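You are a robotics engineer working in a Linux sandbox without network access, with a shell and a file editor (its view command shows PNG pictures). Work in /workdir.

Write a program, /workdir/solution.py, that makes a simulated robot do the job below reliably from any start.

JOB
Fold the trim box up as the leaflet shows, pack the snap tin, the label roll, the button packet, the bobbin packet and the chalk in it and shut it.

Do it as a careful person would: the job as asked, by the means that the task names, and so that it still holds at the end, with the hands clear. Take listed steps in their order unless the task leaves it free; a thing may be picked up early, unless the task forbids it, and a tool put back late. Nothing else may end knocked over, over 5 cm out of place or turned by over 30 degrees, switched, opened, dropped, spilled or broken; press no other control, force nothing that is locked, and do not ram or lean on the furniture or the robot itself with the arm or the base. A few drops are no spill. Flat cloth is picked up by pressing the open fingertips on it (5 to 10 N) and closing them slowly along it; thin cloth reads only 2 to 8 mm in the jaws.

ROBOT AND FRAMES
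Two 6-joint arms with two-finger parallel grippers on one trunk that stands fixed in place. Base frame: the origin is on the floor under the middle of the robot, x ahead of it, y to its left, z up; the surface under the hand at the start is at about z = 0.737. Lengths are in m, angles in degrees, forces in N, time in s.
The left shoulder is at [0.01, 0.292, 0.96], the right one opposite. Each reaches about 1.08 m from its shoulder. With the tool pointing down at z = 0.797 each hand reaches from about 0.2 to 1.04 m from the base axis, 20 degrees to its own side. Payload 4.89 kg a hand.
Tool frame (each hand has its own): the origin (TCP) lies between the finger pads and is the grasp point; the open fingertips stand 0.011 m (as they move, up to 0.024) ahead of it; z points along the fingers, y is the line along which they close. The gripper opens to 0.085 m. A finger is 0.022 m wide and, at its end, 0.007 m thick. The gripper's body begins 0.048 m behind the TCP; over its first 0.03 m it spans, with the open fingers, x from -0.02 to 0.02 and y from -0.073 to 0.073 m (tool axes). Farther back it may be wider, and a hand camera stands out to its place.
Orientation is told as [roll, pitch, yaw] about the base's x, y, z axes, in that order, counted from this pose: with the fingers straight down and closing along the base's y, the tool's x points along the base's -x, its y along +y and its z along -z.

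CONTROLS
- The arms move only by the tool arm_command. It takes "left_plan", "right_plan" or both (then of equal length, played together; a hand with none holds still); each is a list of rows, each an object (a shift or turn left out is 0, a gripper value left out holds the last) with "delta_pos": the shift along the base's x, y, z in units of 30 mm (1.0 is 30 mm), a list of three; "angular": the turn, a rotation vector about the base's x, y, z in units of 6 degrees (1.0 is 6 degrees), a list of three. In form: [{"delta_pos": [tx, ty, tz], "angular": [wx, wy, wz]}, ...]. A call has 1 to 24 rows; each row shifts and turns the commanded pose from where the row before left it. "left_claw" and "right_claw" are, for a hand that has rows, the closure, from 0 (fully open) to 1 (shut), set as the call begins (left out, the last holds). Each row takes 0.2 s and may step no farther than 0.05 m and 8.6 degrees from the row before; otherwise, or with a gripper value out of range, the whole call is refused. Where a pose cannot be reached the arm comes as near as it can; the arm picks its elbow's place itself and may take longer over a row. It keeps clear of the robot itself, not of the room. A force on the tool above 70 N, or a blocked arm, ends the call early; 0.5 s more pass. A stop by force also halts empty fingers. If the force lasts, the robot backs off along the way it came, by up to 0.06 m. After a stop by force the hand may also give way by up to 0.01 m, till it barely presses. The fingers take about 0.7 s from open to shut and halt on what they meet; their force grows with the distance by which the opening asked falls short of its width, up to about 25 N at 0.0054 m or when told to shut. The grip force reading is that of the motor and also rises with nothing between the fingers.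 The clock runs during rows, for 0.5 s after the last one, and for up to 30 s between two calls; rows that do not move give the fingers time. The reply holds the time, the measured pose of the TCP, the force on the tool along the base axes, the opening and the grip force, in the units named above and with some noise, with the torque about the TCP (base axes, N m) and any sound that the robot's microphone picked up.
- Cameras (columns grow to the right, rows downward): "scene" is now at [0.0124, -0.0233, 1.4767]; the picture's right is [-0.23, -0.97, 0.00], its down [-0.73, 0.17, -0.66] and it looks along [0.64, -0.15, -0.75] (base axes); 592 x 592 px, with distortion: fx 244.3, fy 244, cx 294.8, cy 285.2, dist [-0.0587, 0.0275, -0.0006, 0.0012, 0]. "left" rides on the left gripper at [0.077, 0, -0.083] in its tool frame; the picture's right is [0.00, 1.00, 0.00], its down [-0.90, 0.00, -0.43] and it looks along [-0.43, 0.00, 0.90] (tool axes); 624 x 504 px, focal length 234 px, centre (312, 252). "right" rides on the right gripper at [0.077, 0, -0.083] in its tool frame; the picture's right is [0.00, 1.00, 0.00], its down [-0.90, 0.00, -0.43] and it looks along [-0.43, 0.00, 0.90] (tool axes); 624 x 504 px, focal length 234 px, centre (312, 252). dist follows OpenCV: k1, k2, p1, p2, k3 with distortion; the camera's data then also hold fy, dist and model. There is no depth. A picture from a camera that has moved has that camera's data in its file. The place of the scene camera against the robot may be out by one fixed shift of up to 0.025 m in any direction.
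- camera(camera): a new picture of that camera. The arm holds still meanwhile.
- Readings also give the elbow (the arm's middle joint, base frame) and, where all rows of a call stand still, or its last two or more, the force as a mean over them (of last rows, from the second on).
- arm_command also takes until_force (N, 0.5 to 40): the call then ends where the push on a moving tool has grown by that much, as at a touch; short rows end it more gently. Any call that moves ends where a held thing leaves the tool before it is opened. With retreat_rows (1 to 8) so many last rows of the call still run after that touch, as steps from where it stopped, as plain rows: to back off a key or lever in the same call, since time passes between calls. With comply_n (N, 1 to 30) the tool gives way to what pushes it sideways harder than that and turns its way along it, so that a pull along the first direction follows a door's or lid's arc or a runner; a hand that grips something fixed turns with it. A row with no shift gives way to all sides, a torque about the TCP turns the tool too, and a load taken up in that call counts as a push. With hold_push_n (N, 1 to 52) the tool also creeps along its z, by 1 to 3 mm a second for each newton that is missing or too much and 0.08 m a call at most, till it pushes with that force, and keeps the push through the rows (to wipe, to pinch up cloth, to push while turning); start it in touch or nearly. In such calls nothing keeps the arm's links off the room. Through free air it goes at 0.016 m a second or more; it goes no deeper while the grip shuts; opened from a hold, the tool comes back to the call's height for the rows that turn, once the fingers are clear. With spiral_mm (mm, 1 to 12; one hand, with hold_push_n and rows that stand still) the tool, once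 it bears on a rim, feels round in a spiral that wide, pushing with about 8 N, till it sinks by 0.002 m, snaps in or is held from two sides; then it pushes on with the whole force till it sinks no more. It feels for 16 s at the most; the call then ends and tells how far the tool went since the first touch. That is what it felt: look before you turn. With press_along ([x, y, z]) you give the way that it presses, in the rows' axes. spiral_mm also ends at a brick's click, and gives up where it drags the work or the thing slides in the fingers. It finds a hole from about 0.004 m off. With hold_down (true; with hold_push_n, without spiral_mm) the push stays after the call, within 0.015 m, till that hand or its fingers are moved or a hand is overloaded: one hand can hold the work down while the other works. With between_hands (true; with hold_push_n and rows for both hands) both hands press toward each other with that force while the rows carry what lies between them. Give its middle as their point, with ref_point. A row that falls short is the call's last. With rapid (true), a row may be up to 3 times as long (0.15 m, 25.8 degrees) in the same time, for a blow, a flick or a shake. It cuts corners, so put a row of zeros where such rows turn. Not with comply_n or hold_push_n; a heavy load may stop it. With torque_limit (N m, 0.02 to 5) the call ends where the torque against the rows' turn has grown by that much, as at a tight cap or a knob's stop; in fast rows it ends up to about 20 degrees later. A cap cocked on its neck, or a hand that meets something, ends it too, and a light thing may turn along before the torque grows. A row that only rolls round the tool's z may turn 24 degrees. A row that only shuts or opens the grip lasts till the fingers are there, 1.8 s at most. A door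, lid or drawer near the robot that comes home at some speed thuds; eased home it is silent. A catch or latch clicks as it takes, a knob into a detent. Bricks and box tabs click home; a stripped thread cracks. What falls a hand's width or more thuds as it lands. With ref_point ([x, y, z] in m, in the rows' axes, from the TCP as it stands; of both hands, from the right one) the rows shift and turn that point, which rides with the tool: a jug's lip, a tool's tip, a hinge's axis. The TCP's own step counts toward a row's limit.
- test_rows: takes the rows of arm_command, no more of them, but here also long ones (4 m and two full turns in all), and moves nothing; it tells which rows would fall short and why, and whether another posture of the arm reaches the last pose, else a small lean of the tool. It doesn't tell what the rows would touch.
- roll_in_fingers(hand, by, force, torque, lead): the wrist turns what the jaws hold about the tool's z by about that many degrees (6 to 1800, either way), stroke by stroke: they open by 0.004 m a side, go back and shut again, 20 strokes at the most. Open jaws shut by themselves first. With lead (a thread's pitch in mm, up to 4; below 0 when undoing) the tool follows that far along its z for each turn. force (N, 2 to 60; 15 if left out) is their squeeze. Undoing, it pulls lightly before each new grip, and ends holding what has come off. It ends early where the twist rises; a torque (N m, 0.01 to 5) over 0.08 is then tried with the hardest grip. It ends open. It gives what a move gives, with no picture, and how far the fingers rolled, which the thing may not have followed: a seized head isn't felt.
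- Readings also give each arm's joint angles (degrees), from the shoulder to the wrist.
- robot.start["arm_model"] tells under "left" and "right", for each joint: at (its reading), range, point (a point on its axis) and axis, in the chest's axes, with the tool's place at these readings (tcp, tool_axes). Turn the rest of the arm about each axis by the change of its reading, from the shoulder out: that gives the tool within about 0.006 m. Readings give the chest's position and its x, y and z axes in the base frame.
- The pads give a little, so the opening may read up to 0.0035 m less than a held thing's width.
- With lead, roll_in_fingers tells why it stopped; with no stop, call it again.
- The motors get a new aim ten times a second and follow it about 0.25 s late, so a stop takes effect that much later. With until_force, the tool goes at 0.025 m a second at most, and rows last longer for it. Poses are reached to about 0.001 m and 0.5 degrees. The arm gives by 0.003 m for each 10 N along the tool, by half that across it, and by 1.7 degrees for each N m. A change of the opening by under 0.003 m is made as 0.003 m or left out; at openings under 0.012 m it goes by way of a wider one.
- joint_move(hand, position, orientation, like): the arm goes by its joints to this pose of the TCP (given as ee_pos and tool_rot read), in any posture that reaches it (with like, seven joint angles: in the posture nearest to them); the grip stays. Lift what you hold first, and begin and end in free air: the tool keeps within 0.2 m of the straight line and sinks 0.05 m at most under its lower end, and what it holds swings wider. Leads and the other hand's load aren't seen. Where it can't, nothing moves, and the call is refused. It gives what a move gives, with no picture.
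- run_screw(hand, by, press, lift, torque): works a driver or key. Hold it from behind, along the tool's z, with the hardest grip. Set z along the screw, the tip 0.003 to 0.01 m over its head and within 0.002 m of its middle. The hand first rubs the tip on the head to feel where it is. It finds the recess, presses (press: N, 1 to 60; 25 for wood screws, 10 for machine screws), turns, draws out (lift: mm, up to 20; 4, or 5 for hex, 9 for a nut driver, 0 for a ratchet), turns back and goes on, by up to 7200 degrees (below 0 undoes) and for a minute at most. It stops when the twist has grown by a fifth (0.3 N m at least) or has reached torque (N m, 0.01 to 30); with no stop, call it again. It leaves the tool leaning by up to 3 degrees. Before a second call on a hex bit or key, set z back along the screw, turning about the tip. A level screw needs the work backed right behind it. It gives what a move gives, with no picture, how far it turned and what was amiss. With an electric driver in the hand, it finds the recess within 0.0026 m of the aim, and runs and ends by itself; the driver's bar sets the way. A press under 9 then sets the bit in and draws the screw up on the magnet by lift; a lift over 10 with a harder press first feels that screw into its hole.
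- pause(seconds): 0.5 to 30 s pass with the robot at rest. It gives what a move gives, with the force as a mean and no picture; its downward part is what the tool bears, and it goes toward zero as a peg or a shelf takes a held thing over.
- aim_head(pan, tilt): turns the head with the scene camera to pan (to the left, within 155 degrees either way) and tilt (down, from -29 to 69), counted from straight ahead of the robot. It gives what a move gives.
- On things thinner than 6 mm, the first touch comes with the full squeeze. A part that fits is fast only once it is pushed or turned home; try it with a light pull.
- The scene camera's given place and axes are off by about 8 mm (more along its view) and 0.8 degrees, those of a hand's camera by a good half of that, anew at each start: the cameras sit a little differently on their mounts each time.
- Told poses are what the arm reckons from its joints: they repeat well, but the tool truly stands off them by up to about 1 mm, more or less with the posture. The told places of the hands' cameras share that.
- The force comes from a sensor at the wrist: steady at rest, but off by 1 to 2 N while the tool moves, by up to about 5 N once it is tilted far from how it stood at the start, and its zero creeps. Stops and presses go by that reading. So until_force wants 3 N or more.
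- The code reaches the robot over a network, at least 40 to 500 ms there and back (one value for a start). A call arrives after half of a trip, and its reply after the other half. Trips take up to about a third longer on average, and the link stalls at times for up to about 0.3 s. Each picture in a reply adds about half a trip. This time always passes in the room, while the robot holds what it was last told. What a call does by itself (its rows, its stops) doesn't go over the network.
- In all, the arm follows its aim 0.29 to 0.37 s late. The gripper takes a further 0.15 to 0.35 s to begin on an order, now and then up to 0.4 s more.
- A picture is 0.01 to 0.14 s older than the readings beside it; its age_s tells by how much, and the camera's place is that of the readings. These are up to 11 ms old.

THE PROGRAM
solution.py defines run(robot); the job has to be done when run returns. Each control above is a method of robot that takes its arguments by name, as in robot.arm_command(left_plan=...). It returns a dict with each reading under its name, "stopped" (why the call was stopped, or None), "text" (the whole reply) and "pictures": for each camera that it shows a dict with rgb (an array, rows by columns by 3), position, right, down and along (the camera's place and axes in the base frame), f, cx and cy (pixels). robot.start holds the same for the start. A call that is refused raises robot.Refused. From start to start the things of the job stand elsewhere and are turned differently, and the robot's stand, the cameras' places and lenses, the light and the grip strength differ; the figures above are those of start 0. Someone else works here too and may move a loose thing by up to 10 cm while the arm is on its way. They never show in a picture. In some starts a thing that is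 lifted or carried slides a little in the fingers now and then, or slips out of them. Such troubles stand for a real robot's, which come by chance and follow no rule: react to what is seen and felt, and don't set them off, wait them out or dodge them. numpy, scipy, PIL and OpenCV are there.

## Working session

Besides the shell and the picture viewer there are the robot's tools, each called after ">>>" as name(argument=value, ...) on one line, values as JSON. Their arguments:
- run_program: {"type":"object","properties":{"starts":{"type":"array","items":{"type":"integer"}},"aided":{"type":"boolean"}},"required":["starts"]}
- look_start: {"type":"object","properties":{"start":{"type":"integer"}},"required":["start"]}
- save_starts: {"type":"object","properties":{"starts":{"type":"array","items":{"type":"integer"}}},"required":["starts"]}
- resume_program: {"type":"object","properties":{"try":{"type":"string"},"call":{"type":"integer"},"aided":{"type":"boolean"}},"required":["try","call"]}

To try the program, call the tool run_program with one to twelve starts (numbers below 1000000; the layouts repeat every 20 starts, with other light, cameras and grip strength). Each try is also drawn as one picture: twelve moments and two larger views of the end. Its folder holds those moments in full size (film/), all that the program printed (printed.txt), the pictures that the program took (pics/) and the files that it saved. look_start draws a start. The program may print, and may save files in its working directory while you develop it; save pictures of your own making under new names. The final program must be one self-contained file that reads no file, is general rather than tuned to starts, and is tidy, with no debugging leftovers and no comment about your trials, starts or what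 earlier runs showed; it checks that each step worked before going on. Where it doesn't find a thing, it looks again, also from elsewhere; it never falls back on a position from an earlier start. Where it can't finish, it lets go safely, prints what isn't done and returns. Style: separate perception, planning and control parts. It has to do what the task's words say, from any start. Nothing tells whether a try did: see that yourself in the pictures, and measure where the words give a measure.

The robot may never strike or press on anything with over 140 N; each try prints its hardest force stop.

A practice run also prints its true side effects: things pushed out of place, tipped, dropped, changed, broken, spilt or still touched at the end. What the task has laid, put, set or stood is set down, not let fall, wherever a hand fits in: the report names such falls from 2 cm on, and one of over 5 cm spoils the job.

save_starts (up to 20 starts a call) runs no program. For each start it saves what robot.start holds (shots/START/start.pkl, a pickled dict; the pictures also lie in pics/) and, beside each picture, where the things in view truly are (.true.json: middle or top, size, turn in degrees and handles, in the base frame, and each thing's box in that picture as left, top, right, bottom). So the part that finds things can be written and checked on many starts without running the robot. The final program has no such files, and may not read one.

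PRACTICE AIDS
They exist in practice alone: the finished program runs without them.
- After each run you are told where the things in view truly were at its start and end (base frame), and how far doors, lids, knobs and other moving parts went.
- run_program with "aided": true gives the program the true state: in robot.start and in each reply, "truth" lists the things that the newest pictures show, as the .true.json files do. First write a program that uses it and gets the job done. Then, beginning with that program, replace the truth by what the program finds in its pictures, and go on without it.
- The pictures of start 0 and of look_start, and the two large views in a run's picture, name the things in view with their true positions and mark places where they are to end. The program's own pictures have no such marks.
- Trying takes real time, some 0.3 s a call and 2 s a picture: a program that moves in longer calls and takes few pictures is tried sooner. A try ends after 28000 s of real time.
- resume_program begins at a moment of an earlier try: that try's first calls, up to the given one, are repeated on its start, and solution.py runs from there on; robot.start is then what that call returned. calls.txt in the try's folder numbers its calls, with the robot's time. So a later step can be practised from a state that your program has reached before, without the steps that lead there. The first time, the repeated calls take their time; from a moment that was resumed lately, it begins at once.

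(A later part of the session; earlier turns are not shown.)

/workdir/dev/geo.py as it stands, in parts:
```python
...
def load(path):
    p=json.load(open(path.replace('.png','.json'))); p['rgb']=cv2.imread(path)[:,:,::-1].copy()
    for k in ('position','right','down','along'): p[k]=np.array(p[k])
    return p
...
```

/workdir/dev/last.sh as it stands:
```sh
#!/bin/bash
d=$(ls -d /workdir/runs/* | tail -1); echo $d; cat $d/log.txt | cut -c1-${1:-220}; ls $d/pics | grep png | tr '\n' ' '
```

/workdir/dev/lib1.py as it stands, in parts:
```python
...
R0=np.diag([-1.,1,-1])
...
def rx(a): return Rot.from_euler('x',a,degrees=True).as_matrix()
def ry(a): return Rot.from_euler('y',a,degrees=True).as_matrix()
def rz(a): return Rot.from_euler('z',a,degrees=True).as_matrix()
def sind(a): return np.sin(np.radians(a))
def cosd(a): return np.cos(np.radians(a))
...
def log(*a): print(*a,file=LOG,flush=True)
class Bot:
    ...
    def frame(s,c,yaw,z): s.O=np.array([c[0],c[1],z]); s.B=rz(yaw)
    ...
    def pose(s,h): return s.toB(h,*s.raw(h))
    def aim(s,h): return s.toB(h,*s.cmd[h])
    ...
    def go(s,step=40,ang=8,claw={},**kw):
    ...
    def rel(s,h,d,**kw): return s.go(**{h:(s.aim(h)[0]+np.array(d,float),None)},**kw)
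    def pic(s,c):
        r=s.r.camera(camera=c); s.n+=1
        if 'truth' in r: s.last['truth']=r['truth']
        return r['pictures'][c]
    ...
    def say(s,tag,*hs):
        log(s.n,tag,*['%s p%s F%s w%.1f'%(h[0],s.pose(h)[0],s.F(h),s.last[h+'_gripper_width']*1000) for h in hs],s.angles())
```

>>> resume_program(try="runs/011_start19", call=48, aided=true)

```text
start 19: the program ran to its end; ended at 238 s after 44 calls; force stops 0; side effects: none; picture: runs/012_start19/film.png
truly, at the start (base frame, m): trim box middle [0.625, -0.13, 0.751], turned -2.0 degrees; snap tin middle [0.608, -0.37, 0.759], turned 141.0 degrees; trim box inside top [0.625, -0.128, 0.753], turned -2.0 degrees; label roll middle [0.634, 0.273, 0.76], turned 129.0 degrees; button packet middle [0.475, -0.363, 0.76], turned -119.0 degrees; bobbin packet middle [0.776, -0.394, 0.76], turned 1.0 degrees; chalk middle [0.928, 0.217, 0.758], turned -156.0 degrees; trim box left lid wing middle [0.527, 0.093, 0.751], turned to 0.0 degrees (shut 90.0, open 0.0); trim box lid middle [0.632, 0.086, 0.751], turned to 0.0 degrees (shut 90.0, open 0.0); trim box lid flap middle [0.635, 0.187, 0.751], turned to 0.0 degrees (shut 90.0, open 0.0); trim box left back ear middle [0.513, -0.016, 0.751], turned to 0.0 degrees (shut 90.0, open 0.0); trim box back wall middle [0.629, -0.019, 0.751], turned to -0.0 degrees (shut 90.0, open 0.0); trim box right lid wing middle [0.738, 0.086, 0.751], turned to 0.0 degrees (shut 90.0, open 0.0); trim box left front ear middle [0.506, -0.239, 0.751], turned to -0.0 degrees (shut 90.0, open 0.0); trim box inner wall middle [0.62, -0.295, 0.751], turned to 0.0 degrees (shut 90.0, open 0.0); trim box wall top middle [0.621, -0.268, 0.751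], turned to -0.0 degrees (shut 90.0, open 0.0)
truly, at the end (base frame, m): trim box middle [0.631, -0.13, 0.751], turned 0.0 degrees; snap tin middle [0.608, -0.37, 0.759], turned 141.0 degrees; trim box inside top [0.631, -0.129, 0.753], turned 0.0 degrees; label roll middle [0.634, 0.273, 0.76], turned 129.0 degrees; button packet middle [0.475, -0.363, 0.76], turned -119.0 degrees; bobbin packet middle [0.776, -0.394, 0.76], turned 1.0 degrees; chalk middle [0.928, 0.217, 0.758], turned -156.0 degrees; trim box left side middle [0.537, -0.13, 0.775], turned to 83.4 degrees (shut 90.0, open 0.0); trim box left back ear middle [0.517, -0.028, 0.773], turned to -45.2 degrees (shut 90.0, open 0.0); trim box back wall middle [0.631, -0.02, 0.751], turned to -0.0 degrees (shut 90.0, open 0.0); trim box left front ear middle [0.516, -0.234, 0.773], turned to -45.1 degrees (shut 90.0, open 0.0); trim box front wall middle [0.631, -0.241, 0.751], turned to 0.0 degrees (shut 90.0, open 0.0); trim box wall top middle [0.631, -0.269, 0.751], turned to -0.0 degrees (shut 90.0, open 0.0); trim box left lid wing middle [0.525, 0.089, 0.751], turned to -0.0 degrees (shut 90.0, open 0.0); trim box right side middle [0.746, -0.13, 0.751], turned to -0.0 degrees (shut 90.0, open 0.0); trim box lid middle [0.631, 0.086, 0.751], turned to -0.0 degrees (shut 90.0, open 0.0)
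truly, parts that move: trim box left lid wing turns from 90 (shut) to 0 (open) degrees: 0 at the start, 0 to 0 on the way, -0 at the end; trim box lid turns from 90 (shut) to 0 (open) degrees: 0 at the start, 0 to 0 on the way, -0 at the end; trim box lid flap turns from 90 (shut) to 0 (open) degrees: 0 at the start, 0 to 0 on the way, 0 at the end; trim box left back ear turns from 90 (shut) to 0 (open) degrees: 0 at the start, -78.9 to 0 on the way, -45.2 at the end; trim box back wall turns from 90 (shut) to 0 (open) degrees: -0 at the start, -0 to -0 on the way, -0 at the end; trim box right lid wing turns from 90 (shut) to 0 (open) degrees: 0 at the start, 0 to 0 on the way, 0 at the end; trim box left front ear turns from 90 (shut) to 0 (open) degrees: -0 at the start, -78.9 to -0 on the way, -45.1 at the end; trim box inner wall turns from 90 (shut) to 0 (open) degrees: 0 at the start, 0 to 0 on the way, -0 at the end
```

```bash
/workdir/dev/last.sh
```

```text
/workdir/runs/012_start19
2 a130 T=3.7 r p[-74.  -20.4  35.8] F[-3.7  1.2  1.2] w0.0  ls=128 box[0.  0.  1.4] y0 t0
3    at90 T=1.5 r p[-99.7 -21.   45.2] F[-1.3 -0.8  3.5] w0.0  ls=92.5 box[0.  0.  1.4] y0 t0
4    back  ls=59.8 box[0.  0.  1.4] y0 t0
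5 a130 T=4.2 r p[-74.3 -20.9  37. ] F[-2.4 -0.7  3.9] w0.0  ls=126.1 box[0.  0.  1.4] y0 t0
6    at90 T=1.6 r p[-100.4  -21.    45.1] F[-1.5  0.1  3.1] w0.0  ls=92.6 box[0.  0.  1.4] y0 t0
7    back  ls=59.9 box[0.  0.  1.4] y0 t0
8 a130 T=3.8 r p[-74.  -20.9  37. ] F[-1.4 -1.4  4.6] w0.0  ls=125.8 box[0.  0.  1.4] y0 t0
8 waited T=3.7 r p[-74.1 -20.9  36.9] F[-1.4 -0.9  4.3] w0.0  ls=126.1 box[0.  0.  1.4] y0 t0
9    at90 T=1.2 r p[-99.8 -20.9  45.2] F[-1.  -1.2  4.6] w0.0  ls=93 box[0.  0.  1.4] y0 t0
10    back  ls=59.1 box[0.  0.  1.4] y0 t0
11 a130 T=3.8 r p[-74.4 -20.8  37.1] F[-2.  -1.2  3.7] w0.0  ls=125.8 box[0.  0.  1.4] y0 t0
11 waited T=4.0 r p[-74.5 -20.8  37. ] F[-2.4 -1.3  3.5] w0.0  ls=126 box[0.  0.  1.4] y0 t0
12    at90 T=1.2 r p[-100.   -20.9   45.1] F[-1.  -0.1  3.4] w0.0  ls=93.3 box[0.  0.  1.4] y0 t0
13    back  ls=60 box[0.  0.  1.4] y0 t0
14 a150 T=11.8 r p[-66.3 -20.8  28.8] F[-7.4  0.6  9.2] w0.0  ls=140.6 lfe=-10.7 lbe=-10.7 box[0.  0.  1.4] y0 t0
15    at90 T=1.0 r p[-99.5 -20.5  45.3] F[-0.8  0.1  3.4] w0.0  ls=93.7 lfe=-0.9 lbe=-1 box[0.  0.  1.4] y0 t0
16    back  ls=60.5 lfe=-0.9 lbe=-1 box[-1.   0.   1.4] y0 t0
17 a165 T=25.6 r p[-62.7 -20.5  24.2] F[-12.9   0.5  22.1] w0.0  ls=148.8 lfe=-31.4 lbe=-31.3 box[-1.   0.   1.4] y0 t0
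18    at90 T=0.9 r p[-99.6 -20.9  45.2] F[-0.7 -1.3  3.9] w0.0  ls=93.2 lfe=-20.1 lbe=-20.1 box[-1.   0.   1.4] y0 t0
19    back  ls=77.1 lfe=-19.9 lbe=-20.1 box[-1.   0.   1.4] y0 t0
20 a178 T=27.6 r p[-59.2 -20.5  16.7] F[-10.6   0.5  25.6] w0.0  ls=161.3 lfe=-78.5 lbe=-78.5 box[-1.   0.   1.4] y0 t0
21    at90 T=0.3 r p[-99.8 -20.8  45.3] F[-0.1 -0.4  2.9] w0.0  ls=93.6 lfe=-37.6 lbe=-37.6 box[-1.   0.   1.4] y0 t0
22    back  ls=82.4 lfe=-37.5 lbe=-37.6 box[-1.   0.   1.4] y0 t0
23 a186 T=41.5 r p[-59.4 -20.6  16.2] F[-14.8  -0.4  38.8] w0.0  ls=162 lfe=-78.9 lbe=-78.9 box[-1.   0.   1.4] y0 t0
24    at90 T=0.3 r p[-99.8 -20.9  45.1] F[-0.1  0.9  3.1] w0.0  ls=93.8 lfe=-40.6 lbe=-40.6 box[-1.   0.   1.4] y0 t0
25    back  ls=82.8 lfe=-40.6 lbe=-40.6 box[-1.   0.   1.4] y0 t0
26 a186 T=40.1 r p[-59.6 -21.   15.7] F[-14.8   0.   37.4] w0.0  ls=162 lfe=-78.9 lbe=-78.9 box[-1.   0.   1.4] y0 t0
26 waited T=40.6 r p[-59.5 -21.   15.7] F[-14.6  -0.3  37.9] w0.0  ls=162 lfe=-78.9 lbe=-78.9 box[-1.   0.   1.4] y0 t0
27    at90 T=0.4 r p[-100.   -21.    45.4] F[-0.3 -0.4  2.4] w0.0  ls=93.2 lfe=-45.1 lbe=-45.2 box[-1.   0.   1.4] y0 t0
28    back  ls=83.4 lfe=-45.1 lbe=-45.2 box[-1.   0.   1.4] y0 t0
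28 waited T=0.6 r p[-124.9  -20.8   34. ] F[-0.6  0.1  0.3] w0.0  ls=83.4 lfe=-45.1 lbe=-45.2 box[-1.  -1.   1.4] y0 t0
30 pic  ls=83.4 lfe=-45.1 lbe=-45.2 box[-1.  -1.   1.4] y0 t0
   STOP 31 stopped in row 3 (left hand): the held thing left the tool; the commanded pose is now the measured one
[0.5507, -0.1004, 0.8594] [0.1, -0.2, 0.1] 0.0
[0.5507, -0.1003, 0.8594] [0.1, -0.2, 90.1] 0.0
[0.5507, -0.1003, 0.8594] [0.1, -0.2, 90.1] 0.0339
[0.5507, -0.1003, 0.8594] [0.1, -0.2, 90.1] 0.0851
064_right.png 107_right.png 108_left.png 112_left.png 114_left.png 117_left.png 119_left.png 
```

```bash
cd /workdir
cd dev && python3 -c "
from geo import *
from PIL import Image
ims=[]
for k in (112,114,117,119):
    p=load(f'../runs/012_start19/pics/{k}_left.png')
    s=0.0004
    X,Z=np.meshgrid(np.arange(-.11,.09,s),np.arange(.20,-.04,-s))
    P=np.stack([.5507+X,X*0-.1003,.8594+Z],-1)-p['position']
    d=P@p['along']; u=p['cx']+p['f']*(P@p['right'])/d; v=p['cy']+p['f']*(P@p['down'])/d
    im=cv2.remap(p['rgb'],(u-.5).astype('f4'),(v-.5).astype('f4'),cv2.INTER_CUBIC)
    im=(255*(im/255.)**0.55).astype('u1')
    for x in range(-100,90,20): im[::3,int((x/1000+.11)/s)]=(255,0,0) if x else (0,255,0)
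    for z in range(-20,200,20): im[int((.2-z/1000)/s),::3]=(255,0,0) if z else (0,255,0)
    ims.append(im); print(p['position'])
Image.fromarray(np.hstack(ims)).save('../pics/grip.png')
"
```

```text
[0.5502 0.0896 0.9312]
[0.5502 0.0894 0.9312]
[0.5502 0.0894 0.9312]
[0.5502 0.0894 0.9312]
```

View /workdir/pics/grip.png

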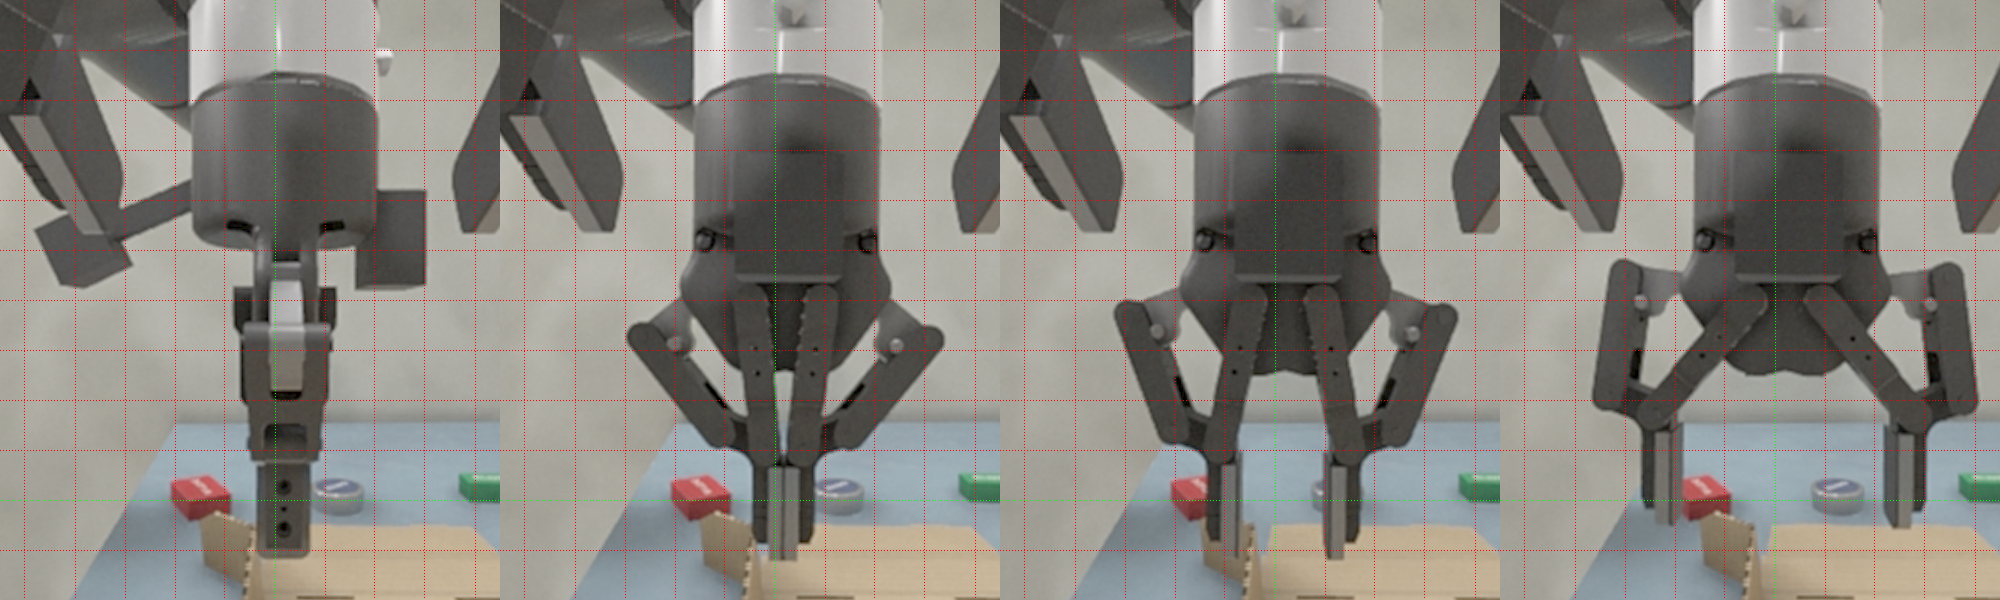

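```bash
cd /workdir
python3 - <<'EOF'
s=open('/workdir/dev/lib1.py').read()
s+='''
def tipof(w):
    return 11+np.sqrt(57.5**2-(w/2-5.5)**2)-44.0
_WC=np.array([[0,1.],[33.9,.6],[85,0]])
class Job(Bot):
    def refit(s):
        T=s.T(); b=T['trim box']; c=np.array(b['centre']); yaw=b['yaw']
        piv={'left side':(-91.5,0),'right side':(91.5,0),'front wall':(0,-86.5),'back wall':(0,86.5)}
        if abs(T.get('trim box back wall',{'now':9})['now'])<2:
            piv['lid']=(0,134.5)
            if abs(T.get('trim box lid',{'now':9})['now'])<2: piv.update({'lid flap':(0,297.6),'left lid wing':(-87,216.4),'right lid wing':(87,216.4)})
        A=[(0,0)];Bq=[c[:2]*1000]
        for n,p in piv.items():
            if 'trim box '+n in T: A.append(p);Bq.append(np.array(T['trim box '+n]['pivot'][:2])*1000)
        A=np.array(A,float);Bq=np.array(Bq)
        if len(A)>2:
            a=(A-A.mean(0))@[1,1j];q=(Bq-Bq.mean(0))@[1,1j]
            yaw=float(np.clip(yaw+np.degrees(np.angle((q*a.conj()).sum()*np.exp(-1j*np.radians(yaw)))),yaw-.5,yaw+.5))
        c2=(Bq-A@rz(yaw)[:2,:2].T).mean(0)/1000
        s.frame(c2,yaw,s.O[2]); log('frame %.4f %.4f %.2f'%(c2[0],c2[1],yaw))
    def grip(s,h,w,n=4,to=None):
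        p,R=s.aim(h); s.tip[h]=tipof(w)
        if to is None: p=s.aim(h)[0]
        else: p=np.array(to,float)
        s.go(**{h:[(p,R)]*n},claw={h:float(np.clip(1-w/85,0,1))})
    def hold(s,h,xy,R,f=45,z=3):
        low=abs(R[2,0])*11+abs(R[2,1])*7
        s.go(**{h:[([*xy,90],R),([*xy,z+low+6],R)]})
        s.go(**{h:([*xy,z+low-f*.36],R)},step=6); s.say('hold',h)
    def unhold(s,h,z=90):
        p=s.pose(h)[0]
        s.go(**{h:(p+[0,0,4],None)},step=8); s.go(**{h:([p[0],p[1],z],None)})
    def lift(s,h,H,u,L,R,N=20,top=55,half=11,oth=None):
        """H hinge point xy, u inward direction"""
        H=np.array([*H,0.]);u=np.array([*u,0.]);Z=np.array([0,0,1.])
        P=lambda d,z:(H-u*(d+half)+Z*z,R)
        s.go(**{h:[P(L+7,70),P(L+7,6)]}); F0=s.F(h)
        s.go(**{h:P(L+7,-2)},step=4); z0=s.pose(h)[0][2]; s.say('table',h)
        d=L-3
        s.go(**{h:[P(L+7,z0),P(d,z0)]},step=4)
        for i in range(3):
            f=-(s.F(h)-F0)@u; s.say('pre %.1f'%f,h,*([oth] if oth else []))
            if f>3: break
            d-=3; s.go(**{h:P(d,z0)})
        e=(H-s.pose(h)[0])@u-half; pre=e-d+(N-f)*0.5
        way=[]
        for a in [0]+list(np.arange(7,top+1,8)):
            r=L-pre; t=min(a,20)*.12
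            way.append(P(e-L+r*cosd(a)-t*sind(a),z0+r*sind(a)+t*cosd(a)))
        s.go(**{h:way}); f=np.linalg.norm(s.F(h)-F0); s.say('lifted %.1f pre %.1f'%(f,pre),h,*([oth] if oth else []))
        return f>5
    def over(s,h,H,u,L,R,A,half=11):
        H=np.array([*H,0.]);u=np.array([*u,0.]);Z=np.array([0,0,1.])
        P=lambda d,z:(H-u*(d+half)+Z*z,R)
        z=s.aim(h)[0][2]
        s.go(**{h:[P(L+5,z+2)]},step=10); s.say('rest',h)
        r=L-10
        way=[P(L+5,3),P(L*.96,3),P(L*.84,L*.36),P(L*.66,L*.55),P(L*.4,L*.68)]
        way+=[P(r*cosd(a)+1.5*sind(a),1.5+r*sind(a)-1.5*cosd(a)) for a in list(range(90,A,15))+[A]]
        s.go(**{h:way},step=10); s.say('over',h)
        way=[P(r*cosd(a)+1.5*sind(a),1.5+r*sind(a)-1.5*cosd(a)) for a in range(A-15,89,-15)]+[P(L*.8,r)]
        s.go(**{h:way},step=10); s.go(**{h:P(L*.8,80)}); s.say('rest')
'''
open('/workdir/dev/lib1.py','w').write(s)
EOF
cat > dev/e3.py <<'EOF'
def run(robot):
    b=Job(robot); b.frame([0.625,-0.13],-1.85,0.7496)
    K,F='left','right'
    RK=rx(-30)@rz(-90)@R0
    b.go(left=([0,60,150],RK),right=([-130,-40,150],R0),claw={K:1,F:1})
    b.pic('right')
    for sx in (-1,1):
        b.hold(K,(-sx*25,20),RK)
        b.refit()
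        ok=b.lift(F,(sx*91.5,-5),(-sx,0),48,R0,oth=K)
        b.refit()
        b.over(F,(sx*91.5,-5),(-sx,0),48,R0,135)
        b.go(right=[([-130,-120,120],R0),([150,-100,120],R0)] if sx<0 else [([130,-120,120],R0)])
        b.unhold(K); b.pic('right'); b.say('pic')
    b.hold(K,(0,55),RK,25); b.refit()
    RE=rz(90)@R0
    for sx in (1,-1):
        b.tip[F]=tipof(70)
        b.go(right=([sx*165,-120,90],RE),claw={F:1-70/85}); b.pic('right')
        b.go(right=[([sx*165,-120,25],RE)]); b.say('ear0',F)
        for p in ([130,-122],[105,-112],[92,-95],[90,-68]):
            b.go(right=([sx*p[0],p[1],25],RE),step=10); b.say('ear',F)
        b.pic('right')
        b.grip(F,30,to=[sx*89,-62,25]); b.say('pinch',F)
        b.grip(F,12 if sx>0 else 0,to=[sx*90,-55,25]); b.say('pinch',F)
        b.grip(F,40); b.say('open',F)
        b.rel(F,[0,0,60],step=15); b.say('up',F)
    b.go(right=([0,-150,120],RE)); b.pic('right'); b.say('end'); b.pic('left')
EOF
cat dev/lib1.py dev/e3.py > solution.py
cat > dev/mont.py <<'EOF'
import sys,glob,os
from PIL import Image,ImageDraw
d=sorted(glob.glob('/workdir/runs/*'))[-1]
a=sys.argv[1:]
if a and a[0].startswith('r'): d=glob.glob('/workdir/runs/%03d*'%int(a[0][1:]))[0]; a=a[1:]
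fs=sorted(glob.glob(d+'/pics/*.png'),key=lambda f:int(os.path.basename(f).split('_')[0]))
fs=[f for f in fs if not os.path.basename(f).startswith('000')]
if len(a)==1 and a[0].startswith('-'): fs=fs[int(a[0]):]
elif a: fs=[f for f in fs if str(int(os.path.basename(f).split('_')[0])) in a]
c=min(3,len(fs)) if len(fs)!=4 else 2; w,h=520,420
W=Image.new('RGB',(w*c,h*((len(fs)+c-1)//c)))
for i,f in enumerate(fs):
    im=Image.open(f)
    if 'scene' in f: im=im.crop((190,215,420,400))
    im=im.resize((w,h),Image.LANCZOS); ImageDraw.Draw(im).text((3,3),os.path.basename(f),fill=(255,255,0)); W.paste(im,(i%c*w,i//c*h))
W.save('/workdir/pics/m.png')
EOF
```

```text
(no output)
```

>>> run_program(starts=[19], aided=true)

```text
start 19: the program ran to its end; ended at 89 s after 59 calls; force stops 0; side effects: kit box is still touched; picture: runs/013_start19/film.png
truly, at the start (base frame, m): trim box middle [0.625, -0.13, 0.751], turned -2.0 degrees; snap tin middle [0.608, -0.37, 0.759], turned 141.0 degrees; trim box inside top [0.625, -0.128, 0.753], turned -2.0 degrees; label roll middle [0.634, 0.273, 0.76], turned 129.0 degrees; button packet middle [0.475, -0.363, 0.76], turned -119.0 degrees; bobbin packet middle [0.776, -0.394, 0.76], turned 1.0 degrees; chalk middle [0.928, 0.217, 0.758], turned -156.0 degrees; trim box left lid wing middle [0.527, 0.093, 0.751], turned to 0.0 degrees (shut 90.0, open 0.0); trim box lid middle [0.632, 0.086, 0.751], turned to 0.0 degrees (shut 90.0, open 0.0); trim box lid flap middle [0.635, 0.187, 0.751], turned to 0.0 degrees (shut 90.0, open 0.0); trim box left back ear middle [0.513, -0.016, 0.751], turned to 0.0 degrees (shut 90.0, open 0.0); trim box back wall middle [0.629, -0.019, 0.751], turned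 to -0.0 degrees (shut 90.0, open 0.0); trim box right lid wing middle [0.738, 0.086, 0.751], turned to 0.0 degrees (shut 90.0, open 0.0); trim box left front ear middle [0.506, -0.239, 0.751], turned to -0.0 degrees (shut 90.0, open 0.0); trim box inner wall middle [0.62, -0.295, 0.751], turned to 0.0 degrees (shut 90.0, open 0.0); trim box wall top middle [0.621, -0.268, 0.751], turned to -0.0 degrees (shut 90.0, open 0.0)
truly, at the end (base frame, m): trim box middle [0.631, -0.131, 0.751], turned -2.0 degrees; snap tin middle [0.608, -0.37, 0.759], turned 141.0 degrees; trim box inside top [0.631, -0.13, 0.753], turned -2.0 degrees; label roll middle [0.634, 0.273, 0.76], turned 129.0 degrees; button packet middle [0.475, -0.363, 0.76], turned -119.0 degrees; bobbin packet middle [0.776, -0.394, 0.76], turned 1.0 degrees; chalk middle [0.928, 0.217, 0.758], turned -156.0 degrees; trim box back wall middle [0.635, -0.021, 0.751], turned to 0.0 degrees (shut 90.0, open 0.0); trim box left back ear middle [0.519, -0.017, 0.751], turned to 0.1 degrees (shut 90.0, open 0.0); trim box right back ear middle [0.75, -0.025, 0.753], turned to 0.1 degrees (shut 90.0, open 0.0); trim box left side middle [0.515, -0.127, 0.751], turned to 0.6 degrees (shut 90.0, open 0.0); trim box right side middle [0.747, -0.135, 0.753], turned to 4.0 degrees (shut 90.0, open 0.0); trim box wall top middle [0.626, -0.269, 0.751], turned to -0.0 degrees (shut 90.0, open 0.0); trim box inner wall middle [0.625, -0.296, 0.751], turned to -0.0 degrees (shut 90.0, open 0.0); trim box front wall middle [0.627, -0.242, 0.751], turned to 0.0 degrees (shut 90.0, open 0.0); trim box lid middle [0.638, 0.085, 0.751], turned to -0.0 degrees (shut 90.0, open 0.0)
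truly, parts that move: trim box left lid wing turns from 90 (shut) to 0 (open) degrees: 0 at the start, 0 to 0 on the way, 0 at the end; trim box lid turns from 90 (shut) to 0 (open) degrees: 0 at the start, 0 to 0 on the way, -0 at the end; trim box lid flap turns from 90 (shut) to 0 (open) degrees: 0 at the start, 0 to 0 on the way, 0 at the end; trim box left back ear turns from 90 (shut) to 0 (open) degrees: 0 at the start, 0 to 0.1 on the way, 0.1 at the end; trim box back wall turns from 90 (shut) to 0 (open) degrees: -0 at the start, -0 to -0 on the way, 0 at the end; trim box right lid wing turns from 90 (shut) to 0 (open) degrees: 0 at the start, 0 to 0 on the way, 0 at the end; trim box left front ear turns from 90 (shut) to 0 (open) degrees: -0 at the start, -0 to -0 on the way, 0 at the end; trim box inner wall turns from 90 (shut) to 0 (open) degrees: 0 at the start, 0 to 0 on the way, -0 at the end
```

```bash
/workdir/dev/last.sh; python3 /workdir/dev/mont.py -4
```

```text
/workdir/runs/013_start19
4 hold l p[25.3 19.8  7.8] F[-6.9  3.7 30.2] w0.0  box[0.  0.  1.4] y-2 t0
frame 0.6254 -0.1302 -1.83
6 table r p[-158.1   -4.8    0. ] F[-0.4 -0.2  3.7] w0.0  box[-0.5  0.2  1.4] y-2 t0
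7 pre 5.7 r p[-150.3   -5.2    0.5] F[-5.5  0.3 -0.2] w0.0 l p[25.1 20.1  7.8] F[-4.2  2.5 29.4] w0.0  box[0.5 0.3 1.4] y-2 t0
8 lifted 0.9 pre 10.0 r p[-123.    -4.9   33.1] F[-0.2  0.2 -0.6] w0.0 l p[28.7 21.1  7.8] F[ 3.3  4.1 27.5] w0.0  ls=0.6 box[4.5 0.4 1.4] y-1 t0
frame 0.6304 -0.1298 -1.13
9 rest r p[-156.4   -4.4   35.1] F[ 0.4  0.2 -0.1] w0.0  ls=0.6 box[-0.4 -0.2  1.4] y-1 t0
10 over r p[-77.5  -4.9  30.2] F[-0.1  0.6  0.1] w0.0  ls=0.6 box[-0.4 -0.2  1.4] y-1 t0
12 rest  ls=0.6 box[-0.4 -0.2  1.4] y-1 t0
16 pic  ls=0.6 box[-0.4 -0.2  1.4] y-1 t0
18 hold l p[-25.1  19.5   7.9] F[-6.9  3.9 31.1] w0.0  ls=0.6 box[-0.4 -0.2  1.4] y-1 t0
frame 0.6302 -0.1300 -1.28
20 table r p[157.1  -5.4  -0.2] F[-0.4 -0.6  4.3] w0.0  ls=0.6 box[-0.2 -0.   1.4] y-1 t0
21 pre 9.4 r p[150.6  -5.1   0.8] F[ 9.4  0.7 -0.1] w0.0 l p[-24.7  19.6   7.9] F[-6.6  3.6 31.3] w0.0  ls=0.6 box[-0.2 -0.   1.4] y-1 t0
22 lifted 0.5 pre 8.4 r p[123.2  -4.5  34. ] F[ 0.4  0.2 -0.2] w0.0 l p[-25.3  19.6   7.9] F[-7.9  3.5 31.3] w0.0  rs=2.5 ls=0.6 box[-1.2 -0.   1.4] y-2 t0
frame 0.6294 -0.1304 -1.61
23 rest r p[154.3  -4.4  35.9] F[-0.4  0.4  0. ] w0.0  rs=2.5 ls=0.6 box[-0.4  0.4  1.4] y-2 t0
24 over r p[76.2 -4.4 29.5] F[-0.1  0.4 -0.1] w0.0  rs=4 ls=0.6 box[ 0.6 -0.6  1.4] y-2 t0
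26 rest  ls=0.6 rs=4 box[ 0.6 -0.6  1.4] y-2 t0
30 pic  ls=0.6 rs=4 box[ 0.6 -0.6  1.4] y-2 t0
32 hold l p[ 0.1 54.8  7.9] F[-3.8  2.5 18.5] w0.0  ls=0.6 rs=4 box[ 0.6 -0.6  1.4] y-2 t0
frame 0.6299 -0.1307 -1.86
35 ear0 r p[ 164.2 -120.5   25.3] F[-0.   0.4  0.4] w70.7  rs=4 ls=0.6 box[ 0.1 -0.3  1.4] y-2 t0
36 ear r p[ 129.2 -122.3   25.7] F[ 0.3  0.  -0.3] w70.7  rs=4 ls=0.6 box[ 0.1 -0.3  1.4] y-2 t0
37 ear r p[ 105.2 -112.1   25.9] F[ 0.4  0.3 -0.2] w70.7  rs=4 ls=0.6 box[ 0.1 -0.3  1.4] y-2 t0
38 ear r p[ 92.  -95.2  25.5] F[-0.1  0.2  0. ] w70.7  rs=4 ls=0.6 box[ 1.1 -0.2  1.4] y-2 t0
39 ear r p[ 90.  -69.   25.5] F[-0.1 -0.  -0.2] w70.7  rs=4 ls=0.6 box[ 1.1 -0.2  1.4] y-2 t0
41 pinch r p[ 88.4 -62.5  25. ] F[-0.4  0.4 -0.2] w30.7  rs=4 ls=0.6 box[ 1.1 -0.2  1.4] y-2 t0
42 pinch r p[ 89.7 -55.7  25.8] F[-0.2  0.4 -0.1] w11.5  rs=4 ls=0.6 box[ 1.1 -0.2  1.4] y-2 t0
43 open r p[ 89.5 -55.5  27. ] F[-0.4  0.3  0.1] w39.7  rs=4 ls=0.6 box[ 1.1 -0.2  1.4] y-2 t0
44 up r p[ 89.3 -55.5  87.5] F[-0.1 -0.1 -0.2] w39.7  rs=4 ls=0.6 box[ 1.1 -0.2  1.4] y-2 t0
47 ear0 r p[-164.6 -120.    25.4] F[-0.2  0.6  0.2] w70.7  ls=0.6 rs=4 box[ 1.1 -0.2  1.4] y-2 t0
48 ear r p[-130.2 -122.1   26. ] F[-0.3  0.4  0. ] w70.7  ls=0.6 rs=4 box[ 1.1 -0.2  1.4] y-2 t0
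49 ear r p[-105.5 -112.5   25.6] F[-0.3  0.3 -0.3] w70.7  ls=0.6 rs=4 box[ 1.1 -0.2  1.4] y-2 t0
50 ear r p[-92.6 -95.3  25.5] F[-0.4  0.4  0. ] w70.7  ls=0.6 rs=4 box[ 1.1 -0.2  1.4] y-2 t0
51 ear r p[-90.1 -67.9  25.4] F[-0.   0.5 -0.2] w70.7  ls=0.6 rs=4 box[ 1.1 -0.2  1.4] y-2 t0
53 pinch r p[-89.1 -62.4  25.9] F[-0.3  0.2 -0.3] w30.7  ls=0.6 rs=4 box[ 1.1 -0.2  1.4] y-2 t0
54 pinch r p[-90.5 -55.7  25.8] F[ 0.2  0.  -0.5] w0.0  ls=0.6 rs=4 box[ 1.1 -0.2  1.4] y-2 t0
55 open r p[-89.7 -55.5  27.6] F[ 0.1 -0.2 -0.6] w40.0  ls=0.6 rs=4 box[ 1.1 -0.2  1.4] y-2 t0
56 up r p[-89.9 -55.5  87.1] F[-0.1  0.3 -0.5] w40.0  ls=0.6 rs=4 box[ 1.1 -0.2  1.4] y-2 t0
58 end  ls=0.6 rs=4 box[ 1.1 -0.2  1.4] y-2 t0
000_left.png 000_right.png 000_scene.png 002_right.png 020_right.png 038_right.png 043_right.png 050_right.png 057_right.png 064_right.png 072_right.png 073_left.png 
```

```bash
cd /workdir && cat > dev/e3.py <<'EOF'
def run(robot):
    b=Job(robot); b.frame([0.625,-0.13],-1.85,0.7496)
    K,F='left','right'
    RK=rx(-25)@rz(-90)@R0
    b.go(left=([0,60,150],RK),right=([130,-40,150],R0),claw={K:1,F:1})
    b.hold(K,(-25,20),RK,65)
    b.pic('right')
    def trial(h,name,H,u,L,R,off,pre,seq,fast=False):
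        b.refit()
        H=np.array([*H,0.]);u=np.array([*u,0.]);Z=np.array([0,0,1.]); o=R@np.array(off,float)
        P=lambda d,z:(H-u*d+Z*z-o,R)
        b.go(**{h:[P(L+7,60),P(L+7,6)]}); F0=b.F(h)
        b.go(**{h:P(L+7,-2)},step=4); z0=(b.pose(h)[0]+o)[2]
        b.go(**{h:[P(L+7,z0)]})
        ang=lambda:b.T()['trim box '+name]['now']
        log('trial',name,off,pre,'z0 %.1f'%z0,'ang',ang())
        for a,p in seq:
            r=L-pre*p; t=min(a,20)*.12*(p>0)-(0.7 if a==0 else 0)
            b.go(**{h:P(r*cosd(a)-t*sind(a),z0+r*sind(a)+t*cosd(a))},step=4)
            f=F0-b.F(h); th=ang(); c=b.pose(h)[0]+o; sh=(b.B.T@(np.array(b.T()['trim box']['centre'])-b.O))@u*1000
            log('  a%d th=%.1f N=%.1f T=%.1f dz=%.1f r=%.1f shift=%.0f w=%.1f'%(a,th,f@u*cosd(th)-f[2]*sind(th),f@u*sind(th)+f[2]*cosd(th),c[2]-L*sind(th),np.hypot((H-c)@u+sh,c[2]),sh,b.last[h+'_gripper_width']*1000))
            if a>8 and th<a/2-2 : break
        b.go(**{h:[P(L+9,b.aim(h)[0][2]),P(L+9,70)]}); log('  rest',ang())
        return ang()>10
    up=[(a,1) for a in (0,5,10,13,16,19,22,26,30,40,50)]
    trial(F,'right side',(91.5,-5),(-1,0),48,R0,(11,0,0),8.5,up) or trial(F,'right side',(91.5,-5),(-1,0),48,R0,(11,0,0),5,[(0,1),(5,1),(10,1),(6,.6),(4,.3),(4,-.3)]) or trial(F,'right side',(91.5,-5),(-1,0),48,R0,(11,0,0),6,up)
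    RB=ry(-4)@rz(90)@R0
    b.go(right=[([130,-140,120],R0),([-130,-140,120],RB)]); b.pic('right')
    trial(F,'left side',(-91.5,-5),(1,0),48,RB,(0,-7,0),5,[(0,1),(5,1),(10,1),(6,.6),(4,.3),(4,-.3)])
    trial(F,'left side',(-91.5,-5),(1,0),48,RB,(0,-7,0),7,up) or trial(F,'left side',(-91.5,-5),(1,0),48,RB,(0,-7,0),9,up)
    b.say('end',K)
    b.unhold(K)
    RP=ry(-3.5)@rz(-90)@R0
    b.tip[K]=11
    b.go(left=([-80,230,100],RP),claw={K:0}); b.pic('left')
    b.hold(F,(50,150),rx(25)@rz(90)@R0,65)
    trial(K,'left lid wing',(-87,215),(1,0),38,RP,(0,-42.5,0),9,up) or trial(K,'left lid wing',(-87,215),(1,0),38,RP,(0,-42.5,0),9,up)
EOF
cat dev/lib1.py dev/e3.py > solution.py
```

```text
(no output)
```

>>> run_program(starts=[19], aided=true)

```text
start 19: the program ran to its end; ended at 113 s after 91 calls; force stops 0; side effects: kit box lid is still touched; picture: runs/014_start19/film.png
truly, at the start (base frame, m): trim box middle [0.625, -0.13, 0.751], turned -2.0 degrees; snap tin middle [0.608, -0.37, 0.759], turned 141.0 degrees; trim box inside top [0.625, -0.128, 0.753], turned -2.0 degrees; label roll middle [0.634, 0.273, 0.76], turned 129.0 degrees; button packet middle [0.475, -0.363, 0.76], turned -119.0 degrees; bobbin packet middle [0.776, -0.394, 0.76], turned 1.0 degrees; chalk middle [0.928, 0.217, 0.758], turned -156.0 degrees; trim box left lid wing middle [0.527, 0.093, 0.751], turned to 0.0 degrees (shut 90.0, open 0.0); trim box lid middle [0.632, 0.086, 0.751], turned to 0.0 degrees (shut 90.0, open 0.0); trim box lid flap middle [0.635, 0.187, 0.751], turned to 0.0 degrees (shut 90.0, open 0.0); trim box left back ear middle [0.513, -0.016, 0.751], turned to 0.0 degrees (shut 90.0, open 0.0); trim box back wall middle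 [0.629, -0.019, 0.751], turned to -0.0 degrees (shut 90.0, open 0.0); trim box right lid wing middle [0.738, 0.086, 0.751], turned to 0.0 degrees (shut 90.0, open 0.0); trim box left front ear middle [0.506, -0.239, 0.751], turned to -0.0 degrees (shut 90.0, open 0.0); trim box inner wall middle [0.62, -0.295, 0.751], turned to 0.0 degrees (shut 90.0, open 0.0); trim box wall top middle [0.621, -0.268, 0.751], turned to -0.0 degrees (shut 90.0, open 0.0)
truly, at the end (base frame, m): trim box middle [0.633, -0.131, 0.751], turned -3.0 degrees; snap tin middle [0.608, -0.37, 0.759], turned 141.0 degrees; trim box inside top [0.633, -0.13, 0.753], turned -3.0 degrees; label roll middle [0.634, 0.273, 0.76], turned 129.0 degrees; button packet middle [0.475, -0.363, 0.76], turned -119.0 degrees; chalk middle [0.928, 0.217, 0.758], turned -156.0 degrees; trim box back wall middle [0.639, -0.021, 0.751], turned to -0.1 degrees (shut 90.0, open 0.0); trim box right back ear middle [0.752, -0.028, 0.761], turned to 0.0 degrees (shut 90.0, open 0.0); trim box left lid wing middle [0.541, 0.094, 0.756], turned to 15.1 degrees (shut 90.0, open 0.0); trim box lid middle [0.645, 0.085, 0.751], turned to 0.1 degrees (shut 90.0, open 0.0); trim box right lid wing middle [0.751, 0.082, 0.751], turned to 0.4 degrees (shut 90.0, open 0.0); trim box left back ear middle [0.525, -0.015, 0.759], turned to 0.1 degrees (shut 90.0, open 0.0); trim box right side middle [0.746, -0.138, 0.761], turned to 24.6 degrees (shut 90.0, open 0.0); trim box lid flap middle [0.651, 0.186, 0.751], turned to 0.0 degrees (shut 90.0, open 0.0); trim box left side middle [0.518, -0.125, 0.759], turned to 17.9 degrees (shut 90.0, open 0.0); trim box front wall middle [0.626, -0.242, 0.751], turned to 0.0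 degrees (shut 90.0, open 0.0)
truly, parts that move: trim box left lid wing turns from 90 (shut) to 0 (open) degrees: 0 at the start, 0 to 39.8 on the way, 15.1 at the end; trim box lid turns from 90 (shut) to 0 (open) degrees: 0 at the start, 0 to 0.1 on the way, 0.1 at the end; trim box lid flap turns from 90 (shut) to 0 (open) degrees: 0 at the start, 0 to 0 on the way, 0 at the end; trim box left back ear turns from 90 (shut) to 0 (open) degrees: 0 at the start, 0 to 0.1 on the way, 0.1 at the end; trim box back wall turns from 90 (shut) to 0 (open) degrees: -0 at the start, -0.1 to -0 on the way, -0.1 at the end; trim box right lid wing turns from 90 (shut) to 0 (open) degrees: 0 at the start, 0 to 0.4 on the way, 0.4 at the end; trim box left front ear turns from 90 (shut) to 0 (open) degrees: -0 at the start, -0 to -0 on the way, 0 at the end; trim box inner wall turns from 90 (shut) to 0 (open) degrees: 0 at the start, 0 to 0 on the way, 0 at the end
```

```bash
/workdir/dev/last.sh
```

```text
/workdir/runs/014_start19
3 hold l p[-24.8  19.5   7.1] F[-10.9   6.   48.8] w0.0  box[0.  0.  1.4] y-2 t0
frame 0.6254 -0.1302 -1.77
trial right side (11, 0, 0) 8.5 z0 0.2 ang 0.0
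  a0 th=2.6 N=22.0 T=0.9 dz=1.0 r=47.4 shift=-1 w=0.0
  a5 th=8.1 N=19.6 T=2.9 dz=1.0 r=47.0 shift=-1 w=0.0
  a10 th=12.2 N=19.8 T=4.6 dz=1.0 r=48.1 shift=0 w=0.0
  a13 th=15.2 N=19.8 T=5.7 dz=0.9 r=48.1 shift=0 w=0.0
  a16 th=18.3 N=19.4 T=5.4 dz=1.2 r=48.1 shift=0 w=0.0
  a19 th=3.1 N=0.6 T=-0.1 dz=12.5 r=39.8 shift=0 w=0.0
  rest 3.1
frame 0.6254 -0.1306 -2.25
trial right side (11, 0, 0) 5 z0 0.0 ang 3.1
  a0 th=4.6 N=13.3 T=0.1 dz=-2.3 r=47.5 shift=-1 w=0.0
  a5 th=10.4 N=12.8 T=2.7 dz=-2.4 r=47.3 shift=-1 w=0.0
  a10 th=14.5 N=11.7 T=3.8 dz=-2.3 r=47.1 shift=-1 w=0.0
  a6 th=11.5 N=7.3 T=1.9 dz=-2.6 r=47.3 shift=-1 w=0.0
  a4 th=8.3 N=3.3 T=0.7 dz=-2.7 r=47.1 shift=-1 w=0.0
  a4 th=5.4 N=-0.3 T=0.4 dz=-0.7 r=49.3 shift=-1 w=0.0
  rest 5.4
frame 0.6256 -0.1312 -2.42
trial right side (11, 0, 0) 6 z0 0.1 ang 5.4
  a0 th=6.7 N=15.1 T=2.0 dz=-3.7 r=47.4 shift=-0 w=0.0
  a5 th=12.4 N=13.0 T=4.0 dz=-3.9 r=47.3 shift=-0 w=0.0
  a10 th=16.8 N=11.7 T=5.2 dz=-3.9 r=47.2 shift=-0 w=0.0
  a13 th=19.4 N=10.8 T=6.0 dz=-3.9 r=47.0 shift=-0 w=0.0
  a16 th=22.9 N=10.2 T=6.2 dz=-3.8 r=46.9 shift=-0 w=0.0
  a19 th=26.6 N=9.2 T=6.1 dz=-3.8 r=46.7 shift=-0 w=0.0
  a22 th=29.5 N=8.1 T=5.7 dz=-3.9 r=46.6 shift=-0 w=0.0
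  a26 th=32.9 N=7.7 T=5.9 dz=-3.9 r=46.3 shift=-0 w=0.0
  a30 th=37.0 N=7.6 T=5.5 dz=-3.8 r=46.3 shift=-0 w=0.0
  a40 th=46.2 N=7.0 T=5.2 dz=-3.8 r=45.9 shift=-0 w=0.0
  a50 th=56.1 N=5.4 T=5.1 dz=-3.6 r=45.7 shift=-0 w=0.0
  rest 24.6
frame 0.6262 -0.1317 -2.54
trial left side (0, -7, 0) 5 z0 0.5 ang 0.0
  a0 th=-0.0 N=4.8 T=-7.5 dz=2.3 r=43.6 shift=-0 w=0.0
  a5 th=0.0 N=0.5 T=0.2 dz=4.5 r=42.7 shift=-0 w=0.0
  a10 th=0.0 N=-0.2 T=0.6 dz=9.2 r=43.2 shift=-0 w=0.0
  rest 0.0
frame 0.6266 -0.1316 -2.84
trial left side (0, -7, 0) 7 z0 0.7 ang 0.0
  a0 th=-0.0 N=4.6 T=-7.9 dz=3.0 r=42.4 shift=0 w=0.0
  a5 th=0.0 N=0.6 T=0.1 dz=4.4 r=40.7 shift=0 w=0.0
  a10 th=0.0 N=-0.3 T=0.4 dz=8.9 r=41.1 shift=0 w=0.0
  rest 0.0
frame 0.6265 -0.1321 -2.96
trial left side (0, -7, 0) 9 z0 0.6 ang 0.0
  a0 th=-0.0 N=15.8 T=-5.6 dz=0.7 r=45.3 shift=1 w=0.0
  a5 th=2.9 N=13.1 T=1.4 dz=0.8 r=45.2 shift=1 w=0.0
  a10 th=7.5 N=13.0 T=2.6 dz=0.8 r=45.0 shift=1 w=0.0
  a13 th=10.1 N=12.7 T=3.9 dz=0.5 r=45.8 shift=2 w=0.0
  a16 th=12.8 N=12.7 T=4.2 dz=0.6 r=45.5 shift=2 w=0.0
  a19 th=16.0 N=11.6 T=4.8 dz=0.6 r=45.4 shift=2 w=0.0
  a22 th=18.1 N=11.5 T=5.3 dz=0.7 r=45.2 shift=2 w=0.0
  a26 th=21.9 N=12.7 T=4.8 dz=0.6 r=44.9 shift=2 w=0.0
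  a30 th=25.1 N=12.9 T=5.1 dz=0.6 r=45.7 shift=3 w=0.0
  a40 th=35.9 N=12.7 T=4.6 dz=0.3 r=45.8 shift=3 w=0.0
  a50 th=44.7 N=15.7 T=4.7 dz=-0.0 r=45.7 shift=3 w=0.0
  rest 17.9
70 end l p[-22.   19.7   7.1] F[ 2.   1.1 45.1] w0.0  ls=17.9 rs=24.6 box[3.5 0.2 1.4] y-3 t0
76 hold r p[ 50.2 150.    6.7] F[-13.3  -4.7  46.4] w0.0  rs=24.6 ls=17.9 box[2.5 0.2 1.4] y-3 t0
frame 0.6294 -0.1317 -2.52
trial left lid wing (0, -42.5, 0) 9 z0 -0.1 ang 0.0
  a0 th=-0.0 N=16.2 T=-5.1 dz=-0.8 r=37.4 shift=3 w=85.6
  a5 th=1.9 N=13.6 T=1.5 dz=-0.3 r=36.4 shift=3 w=85.6
  a10 th=5.7 N=13.7 T=2.7 dz=-0.4 r=36.1 shift=3 w=85.6
  a13 th=8.7 N=13.3 T=3.4 dz=-0.1 r=35.9 shift=3 w=85.6
  a16 th=11.1 N=14.7 T=3.8 dz=0.1 r=36.6 shift=4 w=85.6
  a19 th=13.1 N=14.7 T=4.6 dz=-0.1 r=36.6 shift=4 w=85.6
  a22 th=16.0 N=13.9 T=5.5 dz=0.1 r=36.6 shift=4 w=85.6
  a26 th=19.7 N=14.3 T=5.4 dz=0.2 r=36.5 shift=4 w=85.6
  a30 th=22.5 N=15.4 T=5.5 dz=0.1 r=36.2 shift=4 w=85.6
  a40 th=32.4 N=16.8 T=5.1 dz=0.1 r=35.9 shift=4 w=85.6
  a50 th=39.8 N=18.6 T=5.4 dz=-0.0 r=36.0 shift=4 w=85.6
  rest 15.1
000_left.png 000_right.png 000_scene.png 005_right.png 050_right.png 090_left.png 
```

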